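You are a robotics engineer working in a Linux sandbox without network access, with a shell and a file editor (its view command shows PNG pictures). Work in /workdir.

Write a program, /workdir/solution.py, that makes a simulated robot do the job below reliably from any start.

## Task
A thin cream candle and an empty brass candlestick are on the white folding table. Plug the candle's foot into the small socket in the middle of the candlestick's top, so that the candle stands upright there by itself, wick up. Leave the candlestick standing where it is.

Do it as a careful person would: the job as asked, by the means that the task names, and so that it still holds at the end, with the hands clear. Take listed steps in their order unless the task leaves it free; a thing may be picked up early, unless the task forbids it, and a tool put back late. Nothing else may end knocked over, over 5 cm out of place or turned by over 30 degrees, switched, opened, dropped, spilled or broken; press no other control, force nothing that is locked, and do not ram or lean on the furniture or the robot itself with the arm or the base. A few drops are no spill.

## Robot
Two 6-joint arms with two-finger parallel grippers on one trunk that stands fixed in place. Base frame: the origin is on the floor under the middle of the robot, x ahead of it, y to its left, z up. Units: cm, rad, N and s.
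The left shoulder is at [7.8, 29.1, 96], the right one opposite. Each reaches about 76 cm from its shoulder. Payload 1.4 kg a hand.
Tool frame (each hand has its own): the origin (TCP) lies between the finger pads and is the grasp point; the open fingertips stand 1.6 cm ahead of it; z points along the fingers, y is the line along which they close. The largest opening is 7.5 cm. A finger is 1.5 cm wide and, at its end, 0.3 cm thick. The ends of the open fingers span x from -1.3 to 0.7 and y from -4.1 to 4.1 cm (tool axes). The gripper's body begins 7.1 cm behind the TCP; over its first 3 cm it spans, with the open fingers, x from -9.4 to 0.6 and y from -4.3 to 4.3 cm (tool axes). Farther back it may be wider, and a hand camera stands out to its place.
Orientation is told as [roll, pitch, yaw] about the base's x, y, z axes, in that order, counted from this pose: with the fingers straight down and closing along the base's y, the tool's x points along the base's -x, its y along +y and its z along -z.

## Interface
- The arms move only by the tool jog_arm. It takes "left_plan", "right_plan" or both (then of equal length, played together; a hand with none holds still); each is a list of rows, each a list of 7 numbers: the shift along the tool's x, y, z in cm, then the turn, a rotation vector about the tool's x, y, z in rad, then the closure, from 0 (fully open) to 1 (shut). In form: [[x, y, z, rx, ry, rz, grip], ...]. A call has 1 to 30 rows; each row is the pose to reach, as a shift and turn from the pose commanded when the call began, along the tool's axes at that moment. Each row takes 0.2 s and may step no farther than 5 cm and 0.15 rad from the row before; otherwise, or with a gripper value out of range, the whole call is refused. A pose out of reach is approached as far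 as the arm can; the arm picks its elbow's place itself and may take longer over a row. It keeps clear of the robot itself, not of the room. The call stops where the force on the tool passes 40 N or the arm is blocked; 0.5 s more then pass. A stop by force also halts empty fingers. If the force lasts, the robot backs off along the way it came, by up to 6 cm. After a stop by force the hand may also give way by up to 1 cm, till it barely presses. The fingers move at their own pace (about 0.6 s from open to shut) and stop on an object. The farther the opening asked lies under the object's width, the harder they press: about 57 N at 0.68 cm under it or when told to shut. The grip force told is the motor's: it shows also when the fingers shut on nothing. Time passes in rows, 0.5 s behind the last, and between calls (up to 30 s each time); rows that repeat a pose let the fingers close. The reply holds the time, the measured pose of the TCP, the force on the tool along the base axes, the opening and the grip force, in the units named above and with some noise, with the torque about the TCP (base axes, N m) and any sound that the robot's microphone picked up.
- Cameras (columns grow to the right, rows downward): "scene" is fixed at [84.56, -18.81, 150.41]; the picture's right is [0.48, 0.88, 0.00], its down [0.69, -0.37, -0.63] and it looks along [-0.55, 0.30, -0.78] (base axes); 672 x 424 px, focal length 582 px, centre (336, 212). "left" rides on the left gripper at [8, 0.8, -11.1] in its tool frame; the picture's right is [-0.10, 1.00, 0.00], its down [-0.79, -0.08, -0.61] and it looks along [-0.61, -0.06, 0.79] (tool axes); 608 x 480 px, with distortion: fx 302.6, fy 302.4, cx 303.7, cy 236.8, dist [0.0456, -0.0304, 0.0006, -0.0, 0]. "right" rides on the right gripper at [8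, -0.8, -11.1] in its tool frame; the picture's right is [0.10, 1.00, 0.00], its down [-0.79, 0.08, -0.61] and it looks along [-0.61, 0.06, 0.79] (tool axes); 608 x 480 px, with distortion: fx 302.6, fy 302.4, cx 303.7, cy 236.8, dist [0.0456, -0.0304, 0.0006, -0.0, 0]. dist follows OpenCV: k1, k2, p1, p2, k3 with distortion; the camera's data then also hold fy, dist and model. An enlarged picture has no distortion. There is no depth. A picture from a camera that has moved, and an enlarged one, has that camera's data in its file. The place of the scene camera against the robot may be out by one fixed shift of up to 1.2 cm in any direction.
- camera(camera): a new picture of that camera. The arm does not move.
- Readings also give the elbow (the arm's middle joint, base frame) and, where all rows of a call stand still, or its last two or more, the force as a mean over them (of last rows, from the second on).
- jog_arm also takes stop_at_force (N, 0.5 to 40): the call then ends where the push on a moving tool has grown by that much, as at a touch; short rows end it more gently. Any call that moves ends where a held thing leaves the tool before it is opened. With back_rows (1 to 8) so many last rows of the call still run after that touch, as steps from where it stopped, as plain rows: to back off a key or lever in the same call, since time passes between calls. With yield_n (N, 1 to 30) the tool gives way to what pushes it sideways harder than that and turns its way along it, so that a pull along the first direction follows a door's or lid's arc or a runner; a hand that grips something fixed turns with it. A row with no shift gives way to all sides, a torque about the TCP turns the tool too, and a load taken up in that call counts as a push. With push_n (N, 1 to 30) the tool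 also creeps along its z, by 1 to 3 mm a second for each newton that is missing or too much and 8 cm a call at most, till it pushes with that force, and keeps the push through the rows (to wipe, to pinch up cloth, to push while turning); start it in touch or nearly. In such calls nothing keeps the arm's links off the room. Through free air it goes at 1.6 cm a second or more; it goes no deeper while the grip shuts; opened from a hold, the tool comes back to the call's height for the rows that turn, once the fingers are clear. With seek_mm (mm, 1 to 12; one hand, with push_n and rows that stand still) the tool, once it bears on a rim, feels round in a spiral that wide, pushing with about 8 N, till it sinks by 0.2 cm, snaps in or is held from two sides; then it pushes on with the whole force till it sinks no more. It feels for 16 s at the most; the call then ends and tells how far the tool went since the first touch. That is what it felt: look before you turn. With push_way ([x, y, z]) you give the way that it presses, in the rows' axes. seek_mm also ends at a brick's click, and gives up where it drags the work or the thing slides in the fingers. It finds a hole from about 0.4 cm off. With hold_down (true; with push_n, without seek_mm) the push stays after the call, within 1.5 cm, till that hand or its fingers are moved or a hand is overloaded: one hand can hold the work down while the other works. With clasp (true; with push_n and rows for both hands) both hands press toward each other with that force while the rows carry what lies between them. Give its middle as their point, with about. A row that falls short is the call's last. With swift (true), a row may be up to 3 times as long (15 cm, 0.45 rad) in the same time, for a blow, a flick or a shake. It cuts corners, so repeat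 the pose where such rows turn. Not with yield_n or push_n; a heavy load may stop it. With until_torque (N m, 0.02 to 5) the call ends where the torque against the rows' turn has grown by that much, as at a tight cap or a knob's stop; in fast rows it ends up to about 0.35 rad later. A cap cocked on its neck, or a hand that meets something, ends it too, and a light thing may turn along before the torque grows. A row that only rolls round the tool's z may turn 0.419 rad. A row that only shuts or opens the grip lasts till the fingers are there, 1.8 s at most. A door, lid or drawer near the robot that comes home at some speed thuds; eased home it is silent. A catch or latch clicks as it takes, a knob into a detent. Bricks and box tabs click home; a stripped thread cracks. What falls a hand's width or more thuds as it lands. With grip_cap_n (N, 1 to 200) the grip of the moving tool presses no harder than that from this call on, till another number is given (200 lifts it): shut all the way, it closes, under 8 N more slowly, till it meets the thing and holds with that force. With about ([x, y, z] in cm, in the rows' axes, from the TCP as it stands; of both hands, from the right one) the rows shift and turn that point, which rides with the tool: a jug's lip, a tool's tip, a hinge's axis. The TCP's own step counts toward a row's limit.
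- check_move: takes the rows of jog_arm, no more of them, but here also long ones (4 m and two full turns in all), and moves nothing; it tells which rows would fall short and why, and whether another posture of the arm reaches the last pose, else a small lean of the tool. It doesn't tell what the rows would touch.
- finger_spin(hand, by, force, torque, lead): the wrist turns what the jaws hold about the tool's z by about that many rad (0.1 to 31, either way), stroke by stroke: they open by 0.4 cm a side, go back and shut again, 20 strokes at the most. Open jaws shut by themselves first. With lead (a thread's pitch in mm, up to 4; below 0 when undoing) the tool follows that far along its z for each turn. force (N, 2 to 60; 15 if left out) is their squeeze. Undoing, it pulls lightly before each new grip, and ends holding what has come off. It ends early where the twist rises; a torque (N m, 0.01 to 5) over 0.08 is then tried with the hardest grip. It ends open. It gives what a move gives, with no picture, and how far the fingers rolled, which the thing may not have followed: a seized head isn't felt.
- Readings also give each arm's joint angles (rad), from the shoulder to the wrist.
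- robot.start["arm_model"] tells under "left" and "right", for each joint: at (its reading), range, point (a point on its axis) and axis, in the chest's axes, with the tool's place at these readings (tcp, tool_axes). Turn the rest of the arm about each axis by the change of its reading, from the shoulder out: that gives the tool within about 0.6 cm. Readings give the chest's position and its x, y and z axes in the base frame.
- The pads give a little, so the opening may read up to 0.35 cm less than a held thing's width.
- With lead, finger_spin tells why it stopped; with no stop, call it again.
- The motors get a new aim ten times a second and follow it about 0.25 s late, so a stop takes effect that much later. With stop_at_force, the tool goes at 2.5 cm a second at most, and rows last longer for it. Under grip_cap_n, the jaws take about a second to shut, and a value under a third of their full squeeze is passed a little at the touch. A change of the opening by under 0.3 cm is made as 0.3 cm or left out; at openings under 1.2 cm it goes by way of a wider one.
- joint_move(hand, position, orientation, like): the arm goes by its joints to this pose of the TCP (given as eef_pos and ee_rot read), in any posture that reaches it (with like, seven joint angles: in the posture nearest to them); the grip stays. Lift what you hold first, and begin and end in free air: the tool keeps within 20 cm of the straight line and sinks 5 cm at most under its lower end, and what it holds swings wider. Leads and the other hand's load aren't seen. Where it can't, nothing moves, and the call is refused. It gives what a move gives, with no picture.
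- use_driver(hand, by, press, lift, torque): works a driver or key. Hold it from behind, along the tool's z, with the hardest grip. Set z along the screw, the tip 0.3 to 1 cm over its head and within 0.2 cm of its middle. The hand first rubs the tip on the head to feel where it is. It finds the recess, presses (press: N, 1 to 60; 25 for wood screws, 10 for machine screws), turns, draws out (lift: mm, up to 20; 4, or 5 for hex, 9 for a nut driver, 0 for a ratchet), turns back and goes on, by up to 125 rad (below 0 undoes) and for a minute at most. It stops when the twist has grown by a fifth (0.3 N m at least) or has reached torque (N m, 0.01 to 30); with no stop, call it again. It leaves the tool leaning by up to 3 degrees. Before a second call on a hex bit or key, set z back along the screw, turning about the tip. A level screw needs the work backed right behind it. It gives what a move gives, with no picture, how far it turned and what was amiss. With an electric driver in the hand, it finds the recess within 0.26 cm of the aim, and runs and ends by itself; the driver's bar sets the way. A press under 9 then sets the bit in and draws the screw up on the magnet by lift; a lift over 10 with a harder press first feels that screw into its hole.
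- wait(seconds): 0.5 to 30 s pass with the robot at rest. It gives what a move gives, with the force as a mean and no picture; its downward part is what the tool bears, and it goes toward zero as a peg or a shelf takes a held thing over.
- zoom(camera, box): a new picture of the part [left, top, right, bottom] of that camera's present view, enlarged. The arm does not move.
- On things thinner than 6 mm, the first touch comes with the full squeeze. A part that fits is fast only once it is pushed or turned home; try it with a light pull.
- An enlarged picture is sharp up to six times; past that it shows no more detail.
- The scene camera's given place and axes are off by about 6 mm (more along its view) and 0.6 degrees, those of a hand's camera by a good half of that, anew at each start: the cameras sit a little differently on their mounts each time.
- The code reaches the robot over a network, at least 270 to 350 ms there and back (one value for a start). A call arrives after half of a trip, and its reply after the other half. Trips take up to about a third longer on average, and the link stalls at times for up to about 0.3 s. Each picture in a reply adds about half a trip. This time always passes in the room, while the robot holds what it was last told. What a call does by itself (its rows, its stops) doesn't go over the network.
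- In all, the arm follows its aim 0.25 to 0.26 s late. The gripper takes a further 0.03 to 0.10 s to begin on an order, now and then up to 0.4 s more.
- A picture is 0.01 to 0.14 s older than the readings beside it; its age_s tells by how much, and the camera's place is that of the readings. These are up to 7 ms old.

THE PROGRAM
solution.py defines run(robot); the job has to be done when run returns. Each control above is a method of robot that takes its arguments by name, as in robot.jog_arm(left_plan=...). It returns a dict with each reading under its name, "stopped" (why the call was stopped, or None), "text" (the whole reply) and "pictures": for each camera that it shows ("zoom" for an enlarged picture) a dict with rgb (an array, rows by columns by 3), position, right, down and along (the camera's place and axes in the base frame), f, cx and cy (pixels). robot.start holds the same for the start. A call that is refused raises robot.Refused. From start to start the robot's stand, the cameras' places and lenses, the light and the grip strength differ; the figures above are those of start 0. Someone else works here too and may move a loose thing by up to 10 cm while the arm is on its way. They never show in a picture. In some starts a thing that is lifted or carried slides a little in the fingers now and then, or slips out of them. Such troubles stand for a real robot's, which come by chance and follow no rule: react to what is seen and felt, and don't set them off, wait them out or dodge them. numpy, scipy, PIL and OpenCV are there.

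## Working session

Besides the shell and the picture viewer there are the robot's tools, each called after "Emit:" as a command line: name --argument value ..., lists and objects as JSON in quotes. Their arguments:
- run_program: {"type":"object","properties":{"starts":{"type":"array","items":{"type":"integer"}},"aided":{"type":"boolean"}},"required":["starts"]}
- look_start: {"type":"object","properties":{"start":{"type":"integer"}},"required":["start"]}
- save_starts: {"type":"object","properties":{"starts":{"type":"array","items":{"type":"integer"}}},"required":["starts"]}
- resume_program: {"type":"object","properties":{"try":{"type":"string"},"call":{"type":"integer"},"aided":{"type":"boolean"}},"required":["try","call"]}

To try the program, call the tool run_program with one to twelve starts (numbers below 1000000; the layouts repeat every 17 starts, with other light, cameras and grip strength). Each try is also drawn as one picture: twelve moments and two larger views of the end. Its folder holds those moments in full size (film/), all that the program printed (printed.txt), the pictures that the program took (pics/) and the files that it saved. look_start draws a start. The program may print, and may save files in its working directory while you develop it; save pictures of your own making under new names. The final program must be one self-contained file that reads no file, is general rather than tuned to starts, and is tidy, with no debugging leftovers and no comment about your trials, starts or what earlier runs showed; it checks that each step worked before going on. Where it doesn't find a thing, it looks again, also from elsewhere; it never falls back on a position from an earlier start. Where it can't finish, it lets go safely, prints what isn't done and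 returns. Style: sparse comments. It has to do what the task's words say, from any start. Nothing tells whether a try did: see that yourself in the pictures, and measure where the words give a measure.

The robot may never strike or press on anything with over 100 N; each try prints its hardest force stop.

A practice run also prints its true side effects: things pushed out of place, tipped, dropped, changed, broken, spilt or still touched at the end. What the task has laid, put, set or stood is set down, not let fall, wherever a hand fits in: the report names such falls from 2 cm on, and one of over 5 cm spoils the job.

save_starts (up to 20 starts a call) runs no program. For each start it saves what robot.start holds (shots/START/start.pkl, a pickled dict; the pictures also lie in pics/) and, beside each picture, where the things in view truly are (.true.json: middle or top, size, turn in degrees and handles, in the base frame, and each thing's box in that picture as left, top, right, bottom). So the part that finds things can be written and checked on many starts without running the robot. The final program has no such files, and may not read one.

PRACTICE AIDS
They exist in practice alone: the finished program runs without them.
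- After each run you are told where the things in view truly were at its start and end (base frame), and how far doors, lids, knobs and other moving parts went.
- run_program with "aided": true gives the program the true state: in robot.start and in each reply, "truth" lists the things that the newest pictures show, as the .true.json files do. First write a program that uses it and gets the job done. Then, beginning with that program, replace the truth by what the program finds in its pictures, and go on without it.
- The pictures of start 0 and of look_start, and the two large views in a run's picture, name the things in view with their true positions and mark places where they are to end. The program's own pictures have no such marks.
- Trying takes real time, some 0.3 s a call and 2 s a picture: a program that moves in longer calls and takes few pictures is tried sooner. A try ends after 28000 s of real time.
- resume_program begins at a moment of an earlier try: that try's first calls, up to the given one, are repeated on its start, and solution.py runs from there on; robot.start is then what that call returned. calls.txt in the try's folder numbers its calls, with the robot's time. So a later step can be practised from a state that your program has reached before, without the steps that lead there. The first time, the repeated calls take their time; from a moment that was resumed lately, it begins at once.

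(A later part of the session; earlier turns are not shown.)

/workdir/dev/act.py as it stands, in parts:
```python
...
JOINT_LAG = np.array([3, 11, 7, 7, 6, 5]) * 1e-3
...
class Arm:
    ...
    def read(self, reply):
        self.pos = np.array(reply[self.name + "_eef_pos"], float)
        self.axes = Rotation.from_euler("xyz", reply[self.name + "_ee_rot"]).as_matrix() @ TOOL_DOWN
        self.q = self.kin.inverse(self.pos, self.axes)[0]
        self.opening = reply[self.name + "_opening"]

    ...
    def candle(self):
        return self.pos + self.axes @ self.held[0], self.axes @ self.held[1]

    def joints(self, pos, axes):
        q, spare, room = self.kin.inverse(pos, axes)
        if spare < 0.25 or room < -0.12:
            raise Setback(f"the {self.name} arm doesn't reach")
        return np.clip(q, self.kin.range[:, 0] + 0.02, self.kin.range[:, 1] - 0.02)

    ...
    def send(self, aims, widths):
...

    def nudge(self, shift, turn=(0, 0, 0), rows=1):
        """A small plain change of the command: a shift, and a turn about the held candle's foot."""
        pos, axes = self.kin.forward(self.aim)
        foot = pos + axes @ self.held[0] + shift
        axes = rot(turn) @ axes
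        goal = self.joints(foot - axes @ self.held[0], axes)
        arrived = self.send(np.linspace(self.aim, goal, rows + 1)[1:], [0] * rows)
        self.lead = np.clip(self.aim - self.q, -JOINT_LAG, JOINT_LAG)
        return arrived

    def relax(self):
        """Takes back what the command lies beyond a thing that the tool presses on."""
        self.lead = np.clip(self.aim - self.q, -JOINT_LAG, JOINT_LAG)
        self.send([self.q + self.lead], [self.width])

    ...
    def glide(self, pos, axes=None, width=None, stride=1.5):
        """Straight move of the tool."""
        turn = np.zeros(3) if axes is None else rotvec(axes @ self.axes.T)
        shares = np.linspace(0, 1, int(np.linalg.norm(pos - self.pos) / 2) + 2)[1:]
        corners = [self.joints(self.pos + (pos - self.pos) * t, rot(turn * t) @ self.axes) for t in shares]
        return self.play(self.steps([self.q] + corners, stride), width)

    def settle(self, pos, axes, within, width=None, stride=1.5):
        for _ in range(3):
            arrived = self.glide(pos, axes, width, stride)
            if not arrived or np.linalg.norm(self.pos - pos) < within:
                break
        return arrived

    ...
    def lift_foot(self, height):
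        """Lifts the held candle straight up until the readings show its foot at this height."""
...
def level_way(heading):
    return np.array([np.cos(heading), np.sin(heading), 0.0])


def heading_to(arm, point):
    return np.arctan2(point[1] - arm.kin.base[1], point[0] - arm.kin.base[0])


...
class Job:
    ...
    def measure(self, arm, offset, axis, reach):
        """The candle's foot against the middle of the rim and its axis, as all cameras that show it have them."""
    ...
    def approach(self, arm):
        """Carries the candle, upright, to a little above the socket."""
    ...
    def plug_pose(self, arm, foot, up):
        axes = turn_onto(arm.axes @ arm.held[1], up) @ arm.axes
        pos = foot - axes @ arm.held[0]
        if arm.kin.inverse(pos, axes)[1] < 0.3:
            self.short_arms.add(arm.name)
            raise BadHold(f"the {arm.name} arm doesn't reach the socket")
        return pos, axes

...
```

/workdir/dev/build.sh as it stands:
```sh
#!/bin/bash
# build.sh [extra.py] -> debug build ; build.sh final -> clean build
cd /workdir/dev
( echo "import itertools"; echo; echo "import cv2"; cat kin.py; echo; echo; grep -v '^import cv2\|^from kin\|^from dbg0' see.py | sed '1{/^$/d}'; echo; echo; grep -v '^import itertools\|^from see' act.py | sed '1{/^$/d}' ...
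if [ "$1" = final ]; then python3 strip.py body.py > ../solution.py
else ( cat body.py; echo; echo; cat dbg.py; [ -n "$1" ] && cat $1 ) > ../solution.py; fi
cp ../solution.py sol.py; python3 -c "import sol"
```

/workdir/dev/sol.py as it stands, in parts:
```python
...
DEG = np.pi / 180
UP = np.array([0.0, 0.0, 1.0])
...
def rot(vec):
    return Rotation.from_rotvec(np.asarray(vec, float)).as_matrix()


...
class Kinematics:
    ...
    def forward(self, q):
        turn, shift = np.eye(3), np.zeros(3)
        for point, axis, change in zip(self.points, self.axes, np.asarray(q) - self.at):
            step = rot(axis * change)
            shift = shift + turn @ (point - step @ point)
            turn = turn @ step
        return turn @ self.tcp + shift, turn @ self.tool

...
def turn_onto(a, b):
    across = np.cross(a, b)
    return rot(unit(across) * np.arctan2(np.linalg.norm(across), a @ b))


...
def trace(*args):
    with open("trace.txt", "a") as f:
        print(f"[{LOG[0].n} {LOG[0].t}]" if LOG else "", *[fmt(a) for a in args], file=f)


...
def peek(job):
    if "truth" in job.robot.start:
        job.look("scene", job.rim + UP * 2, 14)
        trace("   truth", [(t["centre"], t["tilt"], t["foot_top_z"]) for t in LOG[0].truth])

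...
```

```bash
cd /workdir/runs; for s in 3 2 1; do echo "== $s"; grep "RESULT\|SETBACK" 012_start$s/trace.txt | cut -d' ' -f3- | cut -c1-170; grep RIM 012_start$s/trace.txt | cut -d' ' -f4- | tr '\n' ' '; echo; grep -c lift 012_start$s/trace.txt; done
```

```text
== 3
RESULT (0 0) out 10 [0.02 0.01 0.41] [ 0.06 -0.04  0.04] [ 0.17 -0.01  0.03] [0.31 0.01 0.02]
RESULT (0.08 0) out 19 [0.09 0.01 0.31] [0.18 0.02 0.16] [ 0.29  0.01 -0.03] [ 0.45 -0.05 -0.08]
RESULT (-0.08 0) out 15 [-0.12  0.02  0.38] [-0.04  0.03  0.5 ] [0.14 0.08 0.85] [-0.01  0.08  0.13]
RESULT (0 0.08) out 6 [-0.03  0.08  0.36] [-0.02 -0.01  0.05] [0.13 0.04 0.09] [ 0.27  0.06 -0.02]
RESULT (0 -0.08) out 21 [-0.02 -0.1   0.35] [ 0.13 -0.09  0.17] [ 0.15 -0.09 -0.05] [ 0.36 -0.11 -0.06]
RESULT (0 0) out 22 [-0.09 -0.07  0.14] [-0.08 -0.11  0.16] [ 0.07 -0.1   0.  ] [ 0.18 -0.09 -0.02]
RESULT (0.16 0) out 18 [ 0.14 -0.02  0.09] [ 0.18 -0.04  0.04] [ 0.26 -0.01 -0.05] [ 0.41 -0.09 -0.03]
RESULT (-0.16 0) out 22 [-0.09 -0.05  0.67] [-0.05 -0.04  0.41] [ 0.04 -0.02  0.17] [ 0.1   0.02 -0.16]
RESULT (0 0.16) out 10 [-0.03  0.14  0.34] [0.11 0.13 0.01] [0.17 0.13 0.05] [0.33 0.15 0.01]
RESULT (0 -0.16) out 15 [-0.02 -0.18  0.4 ] [ 0.02 -0.15  0.28] [ 0.06 -0.15  0.2 ] [ 0.14 -0.01  0.25]
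RESULT (0 0) out 13 [0.01 0.02 0.32] [-0.04  0.   -0.01] [ 0.09 -0.06  0.02] [ 0.24  0.04 -0.04]
[67.89 12.49 90.25] [67.94 12.45 90.27] [67.94 12.43 90.35] [67.78 12.66 90.39] [67.81 12.59 90.29] [67.88 12.46 90.36] [67.89 12.48 90.35] [67.82 12.62 90.32] [67.78 12.67 90.39] [67.81 12.6  90.28] [67.81 12.62 90.37] [67.78 12.7  90.33] 
24
== 2
RESULT (0 0) out 2 [0.02 0.02 0.33] [ 0.07  0.03 -0.04] [ 0.23  0.06 -0.04] [ 0.27 -0.01 -0.08]
RESULT (0.08 0) out 22 [ 0.03 -0.07  0.28] [ 0.11 -0.09  0.17] [ 0.23 -0.08  0.16] [ 0.37 -0.07  0.09]
RESULT (-0.08 0) out 7 [-0.1  -0.03  0.32] [-0.11 -0.    0.01] [-0.05 -0.   -0.05] [-0.01 -0.05 -0.22]
RESULT (0 0.08) out 5 [-0.01  0.04  0.46] [-0.03  0.08 -0.05] [ 0.06  0.07 -0.03] [ 0.14  0.1  -0.15]
RESULT (0 -0.08) out 19 [-0.02 -0.12  0.47] [ 0.09 -0.15 -0.1 ] [ 0.23 -0.14 -0.17] [ 0.41 -0.13 -0.19]
RESULT (0 0) out 10 [-0.02  0.02  0.38] [0.15 0.   0.32] [ 0.24  0.01 -0.05] [ 0.29  0.03 -0.06]
RESULT (0.16 0) out 15 [ 0.16 -0.01  0.39] [ 0.16  0.07 -0.05] [ 0.25  0.02 -0.2 ] [ 0.37  0.1  -0.22]
RESULT (-0.16 0) out 20 [-0.14 -0.01  0.44] [-0.13  0.04 -0.03] [-0.04  0.02 -0.12] [ 0.09  0.03 -0.18]
RESULT (0 0.16) out 11 [-0.02  0.21 -0.07] [ 0.08  0.19 -0.02] [ 0.11  0.13 -0.05] [ 0.17  0.13 -0.08]
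RESULT (0 -0.16) out 11 [-0.14 -0.2  -0.05] [-0.06 -0.19  0.04] [ 0.02 -0.22  0.08] [ 0.06 -0.24 -0.11]
RESULT (0 0) IN  4 [-0.08 -0.01  0.03] [-0.06 -0.01 -0.02] [-0.01 -0.01 -0.14] [-0.02 -0.1  -0.63]
[71.87  8.74 90.94] [71.91  8.68 91.09] [71.92  8.52 90.78] [71.97  8.61 91.18] [71.83  8.51 91.04] [71.99  8.53 91.15] [71.95  8.53 91.03] [71.99  8.53 91.13] [71.96  8.55 91.07] [71.87  8.73 91.01] [72.01  8.51 91.15] [71.82  8.8  91.03] 
20
== 1
RESULT (0 0) out 18 [ 0.03 -0.02  0.39] [-0.06  0.05 -0.23] [ 0.1  -0.03 -0.21] [ 0.21 -0.05 -0.24]
RESULT (0.08 0) out 21 [ 0.11 -0.    0.39] [ 0.01 -0.04 -0.18] [ 0.16 -0.06 -0.24] [ 0.32  0.02 -0.29]
RESULT (-0.08 0) out 21 [-0.12 -0.    0.35] [-0.02  0.02 -0.23] [ 0.04  0.01 -0.22] [ 0.23  0.02 -0.26]
RESULT (0 0.08) out 20 [0.01 0.1  0.13] [ 0.05  0.09 -0.23] [ 0.27  0.11 -0.21] [ 0.43  0.14 -0.21]
RESULT (0 -0.08) out 10 [ 0.01 -0.11  0.42] [ 0.05 -0.12 -0.16] [ 0.28 -0.12 -0.15] [ 0.35 -0.13 -0.15]
RESULT (0 0) out 22 [ 0.01 -0.02  0.36] [ 0.07 -0.01  0.21] [ 0.1   0.09 -0.26] [ 0.27  0.04 -0.27]
RESULT (0.16 0) out 21 [0.18 0.01 0.38] [ 0.19 -0.04 -0.24] [ 0.3  -0.04 -0.28] [ 0.47 -0.02 -0.28]
RESULT (-0.16 0) IN  16 [-0.14  0.04  0.39] [-0.04  0.04 -0.05] [-0.06 -0.07 -0.24] [-0.04  0.02 -0.97]
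RESULT (0 0.16) out 17 [-0.04  0.17  0.44] [ 0.1   0.2  -0.14] [ 0.22  0.2  -0.21] [ 0.33  0.17 -0.24]
RESULT (0 -0.16) out 20 [ 0.01 -0.19  0.2 ] [ 0.02 -0.17 -0.15] [ 0.16 -0.23 -0.18] [ 0.26 -0.18 -0.15]
RESULT (0 0) IN  20 [-0.06 -0.03  0.01] [-0.05 -0.01 -0.18] [ 0.02 -0.02 -0.53]
[67.08  8.33 92.5 ] [67.08  8.24 92.71] [67.25  7.96 92.71] [67.04  8.25 92.7 ] [67.11  8.14 92.69] [67.18  8.04 92.58] [67.13  8.11 92.7 ] [67.19  8.02 92.72] [67.13  8.08 92.72] [67.02  8.25 92.69] [67.23  7.93 92.66] [67.08  8.17 92.71] 
22
```

```bash
cd /workdir/dev; python3 - <<'EOF'
s=open('act.py').read()
old=s[s.index("    def nudge(self"):s.index("    def relax(self")]
new='''    def nudge(self, shifts, turn=np.zeros(3)):
        """Plain small changes of the command, a row for each shift; the turn about the candle's foot is spread over them."""
        pos, axes = self.kin.forward(self.aim)
        aims = []
        for count, shift in enumerate(shifts, 1):
            turned = rot(turn * count / len(shifts)) @ axes
            aims.append(self.joints(pos + shift + (axes - turned) @ self.held[0], turned))
        arrived = self.send(aims, [0] * len(aims))
        self.lead = np.clip(self.aim - self.q, -JOINT_LAG, JOINT_LAG)
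        return arrived

'''
s=s.replace(old,new)
open('act.py','w').write(s)
EOF
cat > x5.py <<'EOF'
def ramp_rows(shift, n):
    return np.linspace(0, 1, n + 1)[1:, None] * shift

def servo(arm, rim, up, tries=12, low=0.6):
    for _ in range(tries):
        foot, axis = arm.candle()
        error = rim - foot
        aside, gap = np.linalg.norm(error[:2]), -error[2]
        if aside < 0.08 and gap < low or gap < low - 0.35:
            return
        drop = np.clip(0.4 * (gap - low + 0.2), 0.0, 0.3)
        turn = np.cross(axis, up)
        arm.nudge([np.array([*(0.6 * error[:2]), -drop])], 0.5 * turn * (np.linalg.norm(turn) > 0.015 and gap > 0.7))

def sweep(arm, rim, up, out, side, B, log):
    servo(arm, rim - 0.12 * out, up)
    log.append(B @ (arm.candle()[0] - rim))
    arm.nudge(ramp_rows(-UP * (max(log[-1][2], 0) + 0.2), 3))
    log.append(B @ (arm.candle()[0] - rim))
    for k in range(7):
        if log[-1][2] < -0.45:
            return True
        t = np.arange(1, 13) / 12
        want = -0.12 + 0.04 * k
        arm.nudge(0.45 * np.sin(2 * np.pi * t)[:, None] * side + t[:, None] * (-UP * 0.25 + out * np.clip(0.6 * (want - log[-1][0]), -0.1, 0.1)))
        log.append(B @ (arm.candle()[0] - rim))
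    return log[-1][2] < -0.45

def lean(arm, rim, up, out, side, B, log):
    servo(arm, rim - 0.35 * side - 0.08 * out, up, low=0.8)
    log.append(B @ (arm.candle()[0] - rim))
    for _ in range(3):
        arm.nudge(ramp_rows(-UP * (max(log[-1][2], 0) + 0.3), 3))
        log.append(B @ (arm.candle()[0] - rim))
        if log[-1][2] < 0.15:
            break
    for k in range(4):
        if log[-1][2] < -0.4:
            break
        arm.nudge(ramp_rows(-UP * 0.3 + side * 0.3 + out * np.clip(-0.6 * log[-1][0], -0.1, 0.1), 4))
        log.append(B @ (arm.candle()[0] - rim))
    return log[-1][2] < -0.4

def plug(self, arm):
    self.approach(arm)
    rim, up, reach = self.rim, UP, 3.0
    def update(rim, up, reach):
        foot, read_axis = arm.candle()
        offset, axis, misfit, doubt = self.measure(arm, foot - rim, turn_onto(up, UP) @ read_axis, reach)
        foot, read_axis = arm.candle()
        trace("RIM", foot - offset)
        return foot - offset, turn_onto(axis, turn_onto(UP, axis).T @ axis) @ read_axis
    rim, up = update(rim, up, 3.0)
    out = level_way(heading_to(arm, rim)); side = np.cross(UP, out); B = np.array([out, side, UP])
    for way, b in itertools.product((sweep, lean), ((0, 0), (0.1, 0), (-0.1, 0), (0, 0.15), (0, -0.15), (0, 0))):
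        bias = b[0] * out + b[1] * side
        tilt = rot(-out * 11 * DEG * (way is lean))
        arm.settle(*self.plug_pose(arm, rim + UP * 1.5 - 0.35 * side * (way is lean), tilt @ up), 0.5, stride=0.6)
        if arm.candle()[0][2] - rim[2] > 0.6:
            rim, new_up = update(rim, up, 1.0)
            up = new_up if way is sweep else up
        log = []
        ok = way(arm, rim + bias, tilt @ up, out, side, B, log)
        trace("RESULT", way.__name__, b, "IN " if ok else "out", *log)
        peek(self)
        arm.lift_foot(rim[2] + 0.9)
    peek(self)
    raise SystemExit
Job.plug = plug
EOF
./build.sh x5.py
```

```text
(no output)
```

Emit:
run_program --starts '[3,2,1]' --aided true

```text
start 3: the program ran to its end; ended at 393 s after 285 calls; force stops 0; side effects: candle is still touched; picture: runs/013_start3/film.png
truly, at the start (base frame, cm): wax candle middle [60.0, -0.8, 77.0], turned 0.0 degrees; brass candlestick middle [67.0, 13.0, 83.3], turned 0.0 degrees
truly, at the end (base frame, cm): wax candle middle [66.9, 13.6, 96.5], turned 64.0 degrees; brass candlestick middle [67.1, 13.0, 83.3], turned 1.0 degrees

start 2: the program ran to its end; ended at 428 s after 282 calls; force stops 0; side effects: candle is still touched; picture: runs/013_start2/film.png
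truly, at the start (base frame, cm): wax candle middle [65.0, -5.8, 77.0], turned 0.0 degrees; brass candlestick middle [72.0, 8.0, 83.3], turned 0.0 degrees
truly, at the end (base frame, cm): wax candle middle [71.5, 8.9, 96.9], turned 84.0 degrees; brass candlestick middle [72.0, 8.0, 83.3], turned -1.0 degrees

start 1: the program ran to its end; ended at 491 s after 343 calls; force stops 0; side effects: candle is still touched; picture: runs/013_start1/film.png
truly, at the start (base frame, cm): wax candle middle [60.0, -5.8, 77.0], turned 0.0 degrees; brass candlestick middle [67.0, 8.0, 83.3], turned 0.0 degrees
truly, at the end (base frame, cm): wax candle middle [66.5, 8.8, 96.9], turned 72.0 degrees; brass candlestick middle [67.0, 8.0, 83.3], turned 0.0 degrees
```

```bash
cd /workdir/runs; for s in 3 2 1; do echo "== $s"; grep "RESULT\|SETBACK\|truth" 013_start$s/trace.txt | cut -d' ' -f3- | sed 's/\[ /[/g; s/  */ /g; s/0\././g; s/RESULT //' | awk '/truth/{gsub(/[()]/,""); printf "   T %s %s tilt %s z %s | %s %s tilt %s\n",$2,$3,$5,$6,$8,$9,$11; next}{printf "%s",$0}' | cut -c1-290; done
```

```text
== 3
sweep (0 0) IN [-.15 .02 .05] [-.09 . .05] [-.05 .1 -.52]   T 67.10 13.00 tilt 0 z 9.10 | 67.00 13.00 tilt 0
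sweep (.10 0) out [-.14 .03 .39] [-.1 -.01 .2 ] [-.04 -.09 .05] [.09 -.08 .06] [.1 -.09 .03] [.18 -.12 . ] [.2 -.19 -. ] [.25 -.17 -.01] [.31 -.07 -.07]   T 67.30 12.80 tilt 4 z 9.70 | 67.00 13.00 tilt 0
sweep (-.10 0) IN [-.17 .02 .54] [-.04 .08 .2 ] [-.02 .06 -.14] [-. .01 -.38] [-.02 .09 -.54]   T 66.90 12.90 tilt 1 z 9.10 | 67.00 13.00 tilt 0
sweep (0 .15) IN [-.15 -.02 .26] [-.06 .01 .03] [-.09 -.03 -.3 ] [-.1 -.04 -.52]   T 67.00 12.90 tilt 0 z 9.10 | 67.00 13.00 tilt 0
sweep (0 -.15) out [-.14 .01 .44] [-.13 -. -.01] [-.1 .03 .01] [-.07 -.06 .03] [-.01 -.08 . ] [.04 -.09 -.01] [.05 .04 .01] [.16 -.1 -.01] [.32 -.13 -.05]   T 67.40 12.60 tilt 3 z 9.70 | 66.90 13.00 tilt 0
sweep (0 0) out [-.06 .05 .68] [.02 .04 .13] [.08 -.04 .03] [.15 -.06 .02] [.21 .02 -. ] [.32 .08 -.02] [.32 .04 -.02] [.29 -.01 -.06] [.24 -.03 -.06]   T 66.80 13.00 tilt 5 z 9.60 | 67.00 13.00 tilt 0
lean (0 0) out [-.11 -.29 .39] [-.06 -.4 .14] [-.04 -.19 .08] [.01 . .08] [.11 .11 .06] [.17 .28 -.01]   T 66.50 13.90 tilt 11 z 9.40 | 67.00 13.10 tilt 1
lean (.10 0) out [-.13 -.41 .67] [.01 -.46 .25] [.13 -.48 .08] [.23 -.27 .11] [.36 -.13 .07] [.38 -.06 .06] [.42 -.02 .05]   T 67.00 13.40 tilt 11 z 9.60 | 67.00 13.10 tilt 1
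lean (-.10 0) out [-.14 -.38 .69] [. -.33 .69] [.09 -.39 .3 ] [.15 -.37 -.01] [.16 -.17 -. ] [.19 -.1 -.04] [.3 .02 -.04] [.27 .13 -.08]   T 66.50 13.70 tilt 12 z 9.50 | 67.00 13.10 tilt 1
lean (0 .15) out [-.15 -.38 .49] [.03 -.31 .12] [.06 -.21 .1 ] [.03 -.05 .09] [.08 .07 .1 ] [.15 .13 .06]   T 66.70 13.60 tilt 11 z 9.50 | 67.00 13.10 tilt 0
lean (0 -.15) out [-.12 -.41 .51] [.08 -.37 .79] [.14 -.38 .02] [.21 -.17 .02] [.25 -.03 .01] [.26 .03 .01] [.3 .09 -.04]   T 67.00 13.30 tilt 12 z 9.50 | 67.10 13.00 tilt 0
lean (0 0) out [-.08 -.33 .69] [-.09 -.35 .13] [-.04 -.28 .05] [.21 -.09 .12] [.31 -. .17] [.38 .08 .15]   T 66.90 13.50 tilt 12 z 9.60 | 67.10 13.10 tilt 0
   T 66.90 13.60 tilt 12 z 91.60 | 67.10 13.00 tilt 0
== 2
sweep (0 0) IN [-. -.02 .1 ] [-.02 -.05 -.24] [-.01 -.09 -.58]   T 72.00 8.00 tilt 1 z 9.10 | 72.00 8.00 tilt 0
sweep (.10 0) out [-.17 -.03 .33] [-.07 -.1 .43] [-.11 -.03 -.05] [-.14 -.11 -.05] [-.1 -.14 .05] [-.02 -.14 .17] [.07 -.11 .28] [.1 -.11 .27] [.11 -.14 .06]   T 72.20 7.80 tilt 1 z 9.90 | 72.00 8.00 tilt 0
sweep (-.10 0) out [-.18 .05 .54] [-.03 .03 .56] [-.14 .12 -.1 ] [-.12 .12 -.08] [-.12 .15 -.1 ] [-.1 .09 -.01] [.01 .06 .13] [.04 .15 -.1 ] [.21 .16 -.18]   T 71.70 8.20 tilt 2 z 9.70 | 72.00 8.00 tilt 0
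sweep (0 .15) out [-.19 -.04 .24] [-.13 -.04 .11] [-.13 -.06 -.06] [-.06 -.08 -.11] [.02 -.08 -.09] [.1 -.08 -.12] [.22 -.01 -.05] [.3 -.08 -.08] [.37 -.08 -.11]   T 72.20 8.00 tilt 2 z 9.70 | 72.00 8.00 tilt 0
sweep (0 -.15) out [-.11 -. .33] [-.12 .03 .11] [-.09 -. -.1 ] [-.04 .09 -.12] [.04 . -.13] [.05 -.02 -.14] [.13 -.03 -.12] [.15 .02 -.14] [.2 .06 -.16]   T 72.00 7.90 tilt 2 z 9.70 | 72.00 8.00 tilt 0
sweep (0 0) out [-.17 .05 .58] [.02 -. .84] [-.04 -.07 .12] [-.03 -.15 -.05] [.02 -.18 -.07] [.09 -.1 -.09] [.14 -.06 -.05] [.19 -.12 -.11] [.2 -.17 -.1 ]   T 72.00 7.80 tilt 2 z 9.70 | 72.00 8.00 tilt 0
lean (0 0) out [.04 -.41 1.01] [.13 -.41 .86] [.19 -.44 -.15] [.23 -.22 -.1 ] [.3 -.12 -.12] [.37 -.07 -.12] [.45 .03 -.1 ]   T 71.60 8.70 tilt 12 z 9.40 | 72.10 8.10 tilt 1
lean (.10 0) out [-.1 -.4 .43] [-. -.3 .06] [.05 -.19 .04] [.17 -.02 .03] [.34 .06 .07] [.45 .18 .05]   T 71.90 8.80 tilt 12 z 9.50 | 72.10 8.20 tilt 1
lean (-.10 0) IN [-.05 -.31 .68] [-.06 -.32 .16] [. -.33 .28] [.08 -.35 .17] [.05 -.06 -.12] [.09 -.01 -.14] [.12 .39 -.35] [.09 .4 -.63]   T 71.30 8.60 tilt 12 z 9.00 | 72.00 8.00 tilt 0
lean (0 .15) out [-.09 -.41 .67] [-.04 -.39 .09] [. -.28 .07] [.03 -.16 .02] [.12 -.09 -.02] [.17 .14 -.01]   T 71.60 8.60 tilt 11 z 9.40 | 72.00 8.00 tilt 0
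lean (0 -.15) out [-.13 -.4 .12] [-.11 -.39 .08] [-.06 -.22 .17] [.02 -.02 -.01] [.16 .14 -.01] [.18 .37 -.04]   T 71.60 8.60 tilt 11 z 9.40 | 72.00 8.00 tilt 0
lean (0 0) out [-.1 -.36 .51] [-.03 -.37 -.02] [.02 -.15 -.04] [.06 -.07 -.1 ] [.12 .15 -.08] [.16 .27 -.14]   T 71.50 8.80 tilt 11 z 9.40 | 72.00 8.00 tilt 0
   T 71.50 8.90 tilt 11 z 91.90 | 72.00 8.00 tilt 0
== 1
sweep (0 0) out [-.1 -.1 .42] [-.04 -.03 .05] [.04 -.01 -.17] [.05 -.01 -.15] [.06 .03 -.16] [.08 .03 -.19] [.12 -.01 -.21] [.14 -.01 -.24] [.19 .08 -.23]   T 66.90 8.20 tilt 3 z 9.60 | 67.00 8.00 tilt 0
sweep (.10 0) IN [-.16 -.04 .68] [-.12 -.05 -.15] [-.1 -.02 -.5 ]   T 67.00 8.00 tilt 0 z 9.40 | 67.00 8.00 tilt 0
sweep (-.10 0) out [-.15 -.03 .67] [.01 -.08 .53] [-.16 .06 -.14] [-.15 -.04 -.19] [-.06 .03 -.19] [.07 .09 -.18] [.17 .09 -.2 ] [.2 .08 -.2 ] [.25 .01 -.23]   T 67.00 7.90 tilt 3 z 9.60 | 67.00 8.00 tilt 0
sweep (0 .15) out [-.14 -. .76] [-.17 .01 -.21] [-.07 .13 -.21] [-.03 .19 -.2 ] [.05 .13 -.22] [.13 .14 -.22] [.14 .08 -.25] [.22 .17 -.24] [.27 .17 -.25]   T 67.00 8.10 tilt 3 z 9.60 | 67.00 8.00 tilt 0
sweep (0 -.15) out [-.09 -.01 .53] [.06 -.02 .06] [.03 .1 -.17] [.05 -.08 -.17] [.06 -.1 -.17] [.07 -.05 -.17] [.07 -.1 -.19] [.15 -.1 -.17] [.22 -. -.24]   T 67.20 7.70 tilt 3 z 9.70 | 67.00 8.00 tilt 0
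sweep (0 0) out [-.05 -.18 .87] [.18 -.04 .17] [.07 -.01 -.15] [.09 .12 -.16] [.1 .01 -.15] [.1 .07 -.13] [.09 .01 -.18] [.11 .05 -.19] [.13 .17 -.23]   T 66.80 8.20 tilt 4 z 9.60 | 67.00 8.00 tilt 0
lean (0 0) IN [-.13 -.29 .43] [-.04 -.26 -.08] [.02 -.17 -.21] [-. -.05 -.59]   T 66.50 8.70 tilt 11 z 89.90 | 67.00 8.00 tilt 0
lean (.10 0) out [-.13 -.36 .85] [-.06 -.31 -.23] [.03 -.11 -.17] [.07 -.02 -.18] [.14 .07 -.19] [.17 .15 -.19]   T 66.70 8.60 tilt 12 z 9.50 | 67.00 8.10 tilt 1
lean (-.10 0) out [-.12 -.32 .98] [-.06 -.42 .34] [.02 -.38 -.14] [.08 -.2 -.17] [.12 -.1 -.26] [.14 . -.23] [.13 .16 -.27]   T 66.40 8.60 tilt 12 z 9.40 | 67.00 8.00 tilt 0
lean (0 .15) out [-.12 -.36 .5 ] [-.09 -.41 -.18] [.09 -.27 -.11] [.15 -.1 -.19] [.23 -.02 -.18] [.19 .05 -.2 ]   T 66.70 8.60 tilt 12 z 9.50 | 67.00 8.00 tilt 0
lean (0 -.15) out [-.06 -.46 .58] [. -.41 .01] [.06 -.15 -.16] [.07 -.04 -.19] [.11 .04 -.19] [.17 .16 -.21]   T 66.70 8.50 tilt 12 z 9.50 | 67.00 8.00 tilt 0
lean (0 0) out [-.21 -.37 .33] [.03 -.36 .14] [-.01 -.23 -.17] [.05 -.16 -.15] [.03 -.02 -.23] [.09 .15 -.23]   T 66.60 8.60 tilt 12 z 9.40 | 67.00 8.00 tilt 0
   T 66.50 8.80 tilt 12 z 91.90 | 67.00 8.00 tilt 0
```

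```bash
cd /workdir/dev; cat > x6.py <<'EOF'
def plug(self, arm):
    self.approach(arm)
    out = level_way(heading_to(arm, self.rim)); side = np.cross(UP, out); B = np.array([out, side, UP])
    arm.glide(arm.pos + UP * 1.0)
    q0, a0, f0 = arm.q.copy(), arm.aim.copy(), arm.candle()[0]
    f = lambda v: " ".join(f"{x * 1000:4.0f}" for x in v)
    for joint, step, counts in ((3, 0.008, (10, -10, 6)), (2, 0.007, (-8, 8)), (4, 0.005, (6, -10, 6)), (0, 0.0015, (5, -8, 5)), (1, -0.006, (7, -9))):
        for count in counts:
            for _ in range(abs(count)):
                aim = arm.aim.copy()
                aim[joint] += step * np.sign(count)
                arm.send([aim], [0])
                trace("J", joint + 1, "cmd", f(arm.aim - q0), "| q", f(arm.q - q0), B @ (arm.candle()[0] - f0))
    raise SystemExit
Job.plug = plug
EOF
./build.sh x6.py
```

```text
(no output)
```

Emit:
run_program --starts '[3]' --aided true

```text
start 3: the program ran to its end; ended at 143 s after 123 calls; force stops 0; side effects: candle is still touched; picture: runs/014_start3/film.png
truly, at the start (base frame, cm): wax candle middle [60.0, -0.8, 77.0], turned 0.0 degrees; brass candlestick middle [67.0, 13.0, 83.3], turned 0.0 degrees
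truly, at the end (base frame, cm): wax candle middle [65.3, 13.1, 100.0], turned 91.0 degrees; brass candlestick middle [67.0, 13.0, 83.3], turned 0.0 degrees
```

```bash
cd /workdir/runs; grep " J " 014_start3/trace.txt | cut -d' ' -f3- | sed 's/cmd//; s/  */ /g' | cut -c1-100
```

```text
J 4 -2 -13 -21 5 -3 -5 | q -2 2 -5 3 -3 -2 [ 0.03 -0.07 0.04]
J 4 -2 -13 -21 13 -3 -5 | q -1 1 -15 20 -1 -1 [-0.06 -0.08 0.14]
J 4 -2 -13 -21 21 -3 -5 | q -1 2 -16 23 -3 -1 [-0.08 -0.04 0.11]
J 4 -2 -13 -21 29 -3 -5 | q -2 4 -21 36 -4 -3 [-0.19 -0.12 -0.1 ]
J 4 -2 -13 -21 37 -3 -5 | q -2 5 -30 50 -4 -3 [-0.25 -0.12 -0.06]
J 4 -2 -13 -21 45 -3 -5 | q -1 3 -29 54 -1 -3 [-0.32 -0.06 -0.06]
J 4 -2 -13 -21 53 -3 -5 | q -2 1 -26 57 -4 -4 [-0.41 -0.13 -0.2 ]
J 4 -2 -13 -21 61 -3 -5 | q -1 5 -33 79 -3 -3 [-0.62 -0.07 -0.6 ]
J 4 -2 -13 -21 69 -3 -5 | q -3 -2 -23 75 -4 -3 [-0.71 -0.14 -0.54]
J 4 -2 -13 -21 77 -3 -5 | q -3 2 -21 82 -6 -3 [-0.84 -0.15 -1.03]
J 4 -2 -13 -21 69 -3 -5 | q -2 1 -20 78 -3 -3 [-0.8 -0.1 -0.91]
J 4 -2 -13 -21 61 -3 -5 | q -2 1 -20 78 -3 -3 [-0.79 -0.09 -0.93]
J 4 -2 -13 -21 53 -3 -5 | q -2 1 -17 68 -5 -4 [-0.68 -0.06 -0.78]
J 4 -2 -13 -21 45 -3 -5 | q -0 -1 -13 56 -3 -3 [-0.57 0.01 -0.6 ]
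J 4 -2 -13 -21 37 -3 -5 | q -1 -0 -14 48 -4 -3 [-0.44 -0.04 -0.4 ]
J 4 -2 -13 -21 29 -3 -5 | q -1 -1 -16 40 -4 -3 [-0.31 0. -0.08]
J 4 -2 -13 -21 21 -3 -5 | q 1 -2 -11 24 -1 -2 [-0.17 0.06 0.06]
J 4 -2 -13 -21 13 -3 -5 | q -0 -0 -10 22 -2 -3 [-0.15 -0.01 -0.02]
J 4 -2 -13 -21 5 -3 -5 | q -1 -4 -3 7 -3 -2 [-0.04 -0.06 0.28]
J 4 -2 -13 -21 -3 -3 -5 | q -2 -2 -7 -3 -4 -3 [ 0.15 -0.08 0.55]
J 4 -2 -13 -21 5 -3 -5 | q -1 -4 -2 -1 -3 -3 [ 0.05 -0.07 0.41]
J 4 -2 -13 -21 13 -3 -5 | q -1 -5 2 10 -1 -3 [-0.15 -0.05 0.04]
J 4 -2 -13 -21 21 -3 -5 | q -1 -7 4 11 -2 -3 [-0.18 -0.03 0.09]
J 4 -2 -13 -21 29 -3 -5 | q -1 -3 -4 23 -3 -4 [-0.25 -0.03 -0.12]
J 4 -2 -13 -21 37 -3 -5 | q -2 -6 5 25 -4 -3 [-0.4 -0.13 -0.39]
J 4 -2 -13 -21 45 -3 -5 | q -1 -4 -0 43 -2 -4 [-0.57 -0.04 -0.67]
J 3 -2 -13 -28 45 -3 -5 | q -1 -5 -13 51 -3 -3 [-0.49 -0.02 -0.22]
J 3 -2 -13 -35 45 -3 -5 | q -1 -6 -8 38 -4 -4 [-0.39 -0.01 -0.07]
J 3 -2 -13 -42 45 -3 -5 | q -1 -4 -19 46 -2 -3 [-0.34 -0.04 0.12]
J 3 -2 -13 -49 45 -3 -5 | q -2 -5 -29 49 -5 -4 [-0.24 -0.06 0.58]
J 3 -2 -13 -56 45 -3 -5 | q -1 -7 -25 40 -5 -3 [-0.15 -0.04 0.82]
J 3 -2 -13 -63 45 -3 -5 | q -1 -6 -36 44 -4 -3 [-0.07 0.01 1.16]
J 3 -2 -13 -70 45 -3 -5 | q -2 -11 -36 40 -4 -3 [-0.01 -0.1 1.61]
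J 3 -2 -13 -77 45 -3 -5 | q -1 -9 -55 48 -5 -3 [ 0.13 -0.03 2.21]
J 3 -2 -13 -70 45 -3 -5 | q -1 -8 -60 55 -3 -3 [ 0.1 -0.04 2.21]
J 3 -2 -13 -63 45 -3 -5 | q -0 -11 -36 36 -2 -3 [ 0.04 -0.01 1.72]
J 3 -2 -13 -56 45 -3 -5 | q -2 -8 -42 43 -4 -4 [ 0.02 -0.13 1.64]
J 3 -2 -13 -49 45 -3 -5 | q -2 -9 -41 42 -4 -3 [ 0.02 -0.1 1.62]
J 3 -2 -13 -42 45 -3 -5 | q -2 -9 -36 52 -3 -3 [-0.18 -0.09 1.18]
J 3 -2 -13 -35 45 -3 -5 | q -1 -13 -23 43 -3 -3 [-0.22 -0.06 1.03]
J 3 -2 -13 -28 45 -3 -5 | q -2 -11 -23 45 -5 -3 [-0.27 -0.11 0.8 ]
J 3 -2 -13 -21 45 -3 -5 | q -2 -10 -22 51 -6 -4 [-0.35 -0.07 0.6 ]
J 5 -2 -13 -21 45 2 -5 | q -2 -14 -8 44 -4 -3 [-0.44 -0.13 0.4 ]
J 5 -2 -13 -21 45 7 -5 | q -1 -13 -11 47 4 -4 [-0.46 -0.19 0.39]
J 5 -2 -13 -21 45 12 -5 | q -1 -13 -10 47 10 -4 [-0.46 -0.27 0.37]
J 5 -2 -13 -21 45 17 -5 | q -2 -15 -0 41 11 -4 [-0.53 -0.35 0.12]
J 5 -2 -13 -21 45 22 -5 | q -2 -11 -11 51 15 -4 [-0.53 -0.47 0.1 ]
J 5 -2 -13 -21 45 27 -5 | q -3 -11 -9 46 21 -3 [-0.47 -0.6 0.21]
J 5 -2 -13 -21 45 22 -5 | q -2 -11 -10 46 22 -3 [-0.46 -0.54 0.22]
J 5 -2 -13 -21 45 17 -5 | q -2 -12 -8 44 19 -5 [-0.46 -0.55 0.24]
J 5 -2 -13 -21 45 12 -5 | q -3 -12 -9 49 10 -4 [-0.52 -0.46 0.17]
J 5 -2 -13 -21 45 7 -5 | q -1 -11 -14 51 13 -4 [-0.46 -0.34 0.27]
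J 5 -2 -13 -21 45 2 -5 | q -3 -11 -13 50 3 -4 [-0.47 -0.28 0.26]
J 5 -2 -13 -21 45 -3 -5 | q -2 -12 -14 52 4 -4 [-0.48 -0.22 0.32]
J 5 -2 -13 -21 45 -8 -5 | q -2 -14 -9 46 -4 -3 [-0.47 -0.12 0.37]
J 5 -2 -13 -21 45 -13 -5 | q -3 -11 -15 52 -11 -4 [-0.47 -0.03 0.31]
J 5 -2 -13 -21 45 -18 -5 | q -2 -12 -15 53 -10 -4 [-0.47 0.03 0.34]
J 5 -2 -13 -21 45 -23 -5 | q -2 -14 -10 47 -21 -5 [-0.46 0.16 0.39]
J 5 -2 -13 -21 45 -18 -5 | q -3 -12 -11 47 -18 -5 [-0.46 0.1 0.31]
J 5 -2 -13 -21 45 -13 -5 | q -3 -12 -13 49 -21 -5 [-0.45 0.1 0.33]
J 5 -2 -13 -21 45 -8 -5 | q -2 -14 -10 47 -12 -4 [-0.47 0. 0.34]
J 5 -2 -13 -21 45 -3 -5 | q -1 -14 -7 45 -6 -4 [-0.48 -0.04 0.29]
J 5 -2 -13 -21 45 2 -5 | q -3 -13 -9 46 -6 -4 [-0.47 -0.14 0.29]
J 5 -2 -13 -21 45 7 -5 | q -4 -9 -25 58 -2 -4 [-0.4 -0.28 0.55]
J 1 -1 -13 -21 45 7 -5 | q -3 -10 -22 55 -3 -5 [-0.41 -0.18 0.52]
J 1 1 -13 -21 45 7 -5 | q -0 -10 -24 57 4 -4 [-0.41 -0.13 0.55]
J 1 2 -13 -21 45 7 -5 | q 1 -12 -20 53 4 -4 [-0.4 -0.06 0.59]
J 1 4 -13 -21 45 7 -5 | q 2 -12 -19 53 5 -4 [-0.42 0.01 0.54]
J 1 5 -13 -21 45 7 -5 | q 5 -10 -23 56 12 -4 [-0.42 0.15 0.55]
J 1 4 -13 -21 45 7 -5 | q 5 -11 -24 57 11 -4 [-0.42 0.12 0.57]
J 1 2 -13 -21 45 7 -5 | q 4 -10 -25 58 10 -4 [-0.4 0.05 0.57]
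J 1 1 -13 -21 45 7 -5 | q 2 -10 -26 58 10 -4 [-0.4 -0.06 0.57]
J 1 -1 -13 -21 45 7 -5 | q 1 -10 -26 59 9 -4 [-0.41 -0.1 0.6 ]
J 1 -2 -13 -21 45 7 -5 | q 1 -12 -20 53 9 -4 [-0.41 -0.17 0.61]
J 1 -4 -13 -21 45 7 -5 | q -1 -11 -20 57 8 -4 [-0.46 -0.28 0.43]
J 1 -5 -13 -21 45 7 -5 | q -3 -10 -21 56 5 -4 [-0.44 -0.37 0.43]
J 1 -7 -13 -21 45 7 -5 | q -4 -12 -16 52 9 -5 [-0.46 -0.53 0.45]
J 1 -5 -13 -21 45 7 -5 | q -4 -12 -16 52 10 -5 [-0.45 -0.51 0.42]
J 1 -4 -13 -21 45 7 -5 | q -2 -11 -19 57 8 -3 [-0.49 -0.3 0.34]
J 1 -2 -13 -21 45 7 -5 | q -3 -10 -28 61 8 -4 [-0.42 -0.38 0.6 ]
J 1 -1 -13 -21 45 7 -5 | q -1 -9 -34 64 7 -4 [-0.37 -0.26 0.8 ]
J 1 1 -13 -21 45 7 -5 | q -1 -13 -25 56 7 -3 [-0.39 -0.26 0.79]
J 2 1 -19 -21 45 7 -5 | q -1 -15 -17 48 10 -4 [-0.39 -0.28 0.74]
J 2 1 -25 -21 45 7 -5 | q -1 -9 -29 61 10 -4 [-0.4 -0.26 0.63]
J 2 1 -31 -21 45 7 -5 | q -1 -14 -16 47 9 -3 [-0.38 -0.27 0.7 ]
J 2 1 -37 -21 45 7 -5 | q -1 -15 -18 49 8 -3 [-0.39 -0.22 0.77]
J 2 1 -43 -21 45 7 -5 | q 1 -19 -14 57 10 -4 [-0.54 -0.18 0.73]
J 2 1 -49 -21 45 7 -5 | q 0 -21 -21 59 10 -3 [-0.46 -0.17 1.14]
J 2 1 -55 -21 45 7 -5 | q 1 -40 -11 51 11 -4 [-0.49 -0.17 2.21]
J 2 1 -49 -21 45 7 -5 | q 1 -36 -18 59 11 -3 [-0.5 -0.13 2.09]
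J 2 1 -43 -21 45 7 -5 | q 2 -37 -16 55 11 -3 [-0.48 -0.12 2.16]
J 2 1 -37 -21 45 7 -5 | q 2 -38 -8 47 10 -4 [-0.47 -0.08 2.01]
J 2 1 -31 -21 45 7 -5 | q 2 -37 -9 46 10 -2 [-0.45 -0.07 2.03]
J 2 1 -25 -21 45 7 -5 | q 1 -35 -15 54 10 -3 [-0.47 -0.14 1.96]
J 2 1 -19 -21 45 7 -5 | q 1 -33 -16 51 9 -3 [-0.42 -0.14 1.97]
J 2 1 -13 -21 45 7 -5 | q 0 -36 -0 39 10 -4 [-0.48 -0.18 1.68]
J 2 1 -7 -21 45 7 -5 | q 1 -31 -1 42 10 -3 [-0.51 -0.11 1.28]
J 2 1 -1 -21 45 7 -5 | q 1 -29 9 30 10 -3 [-0.48 -0.16 0.93]
```

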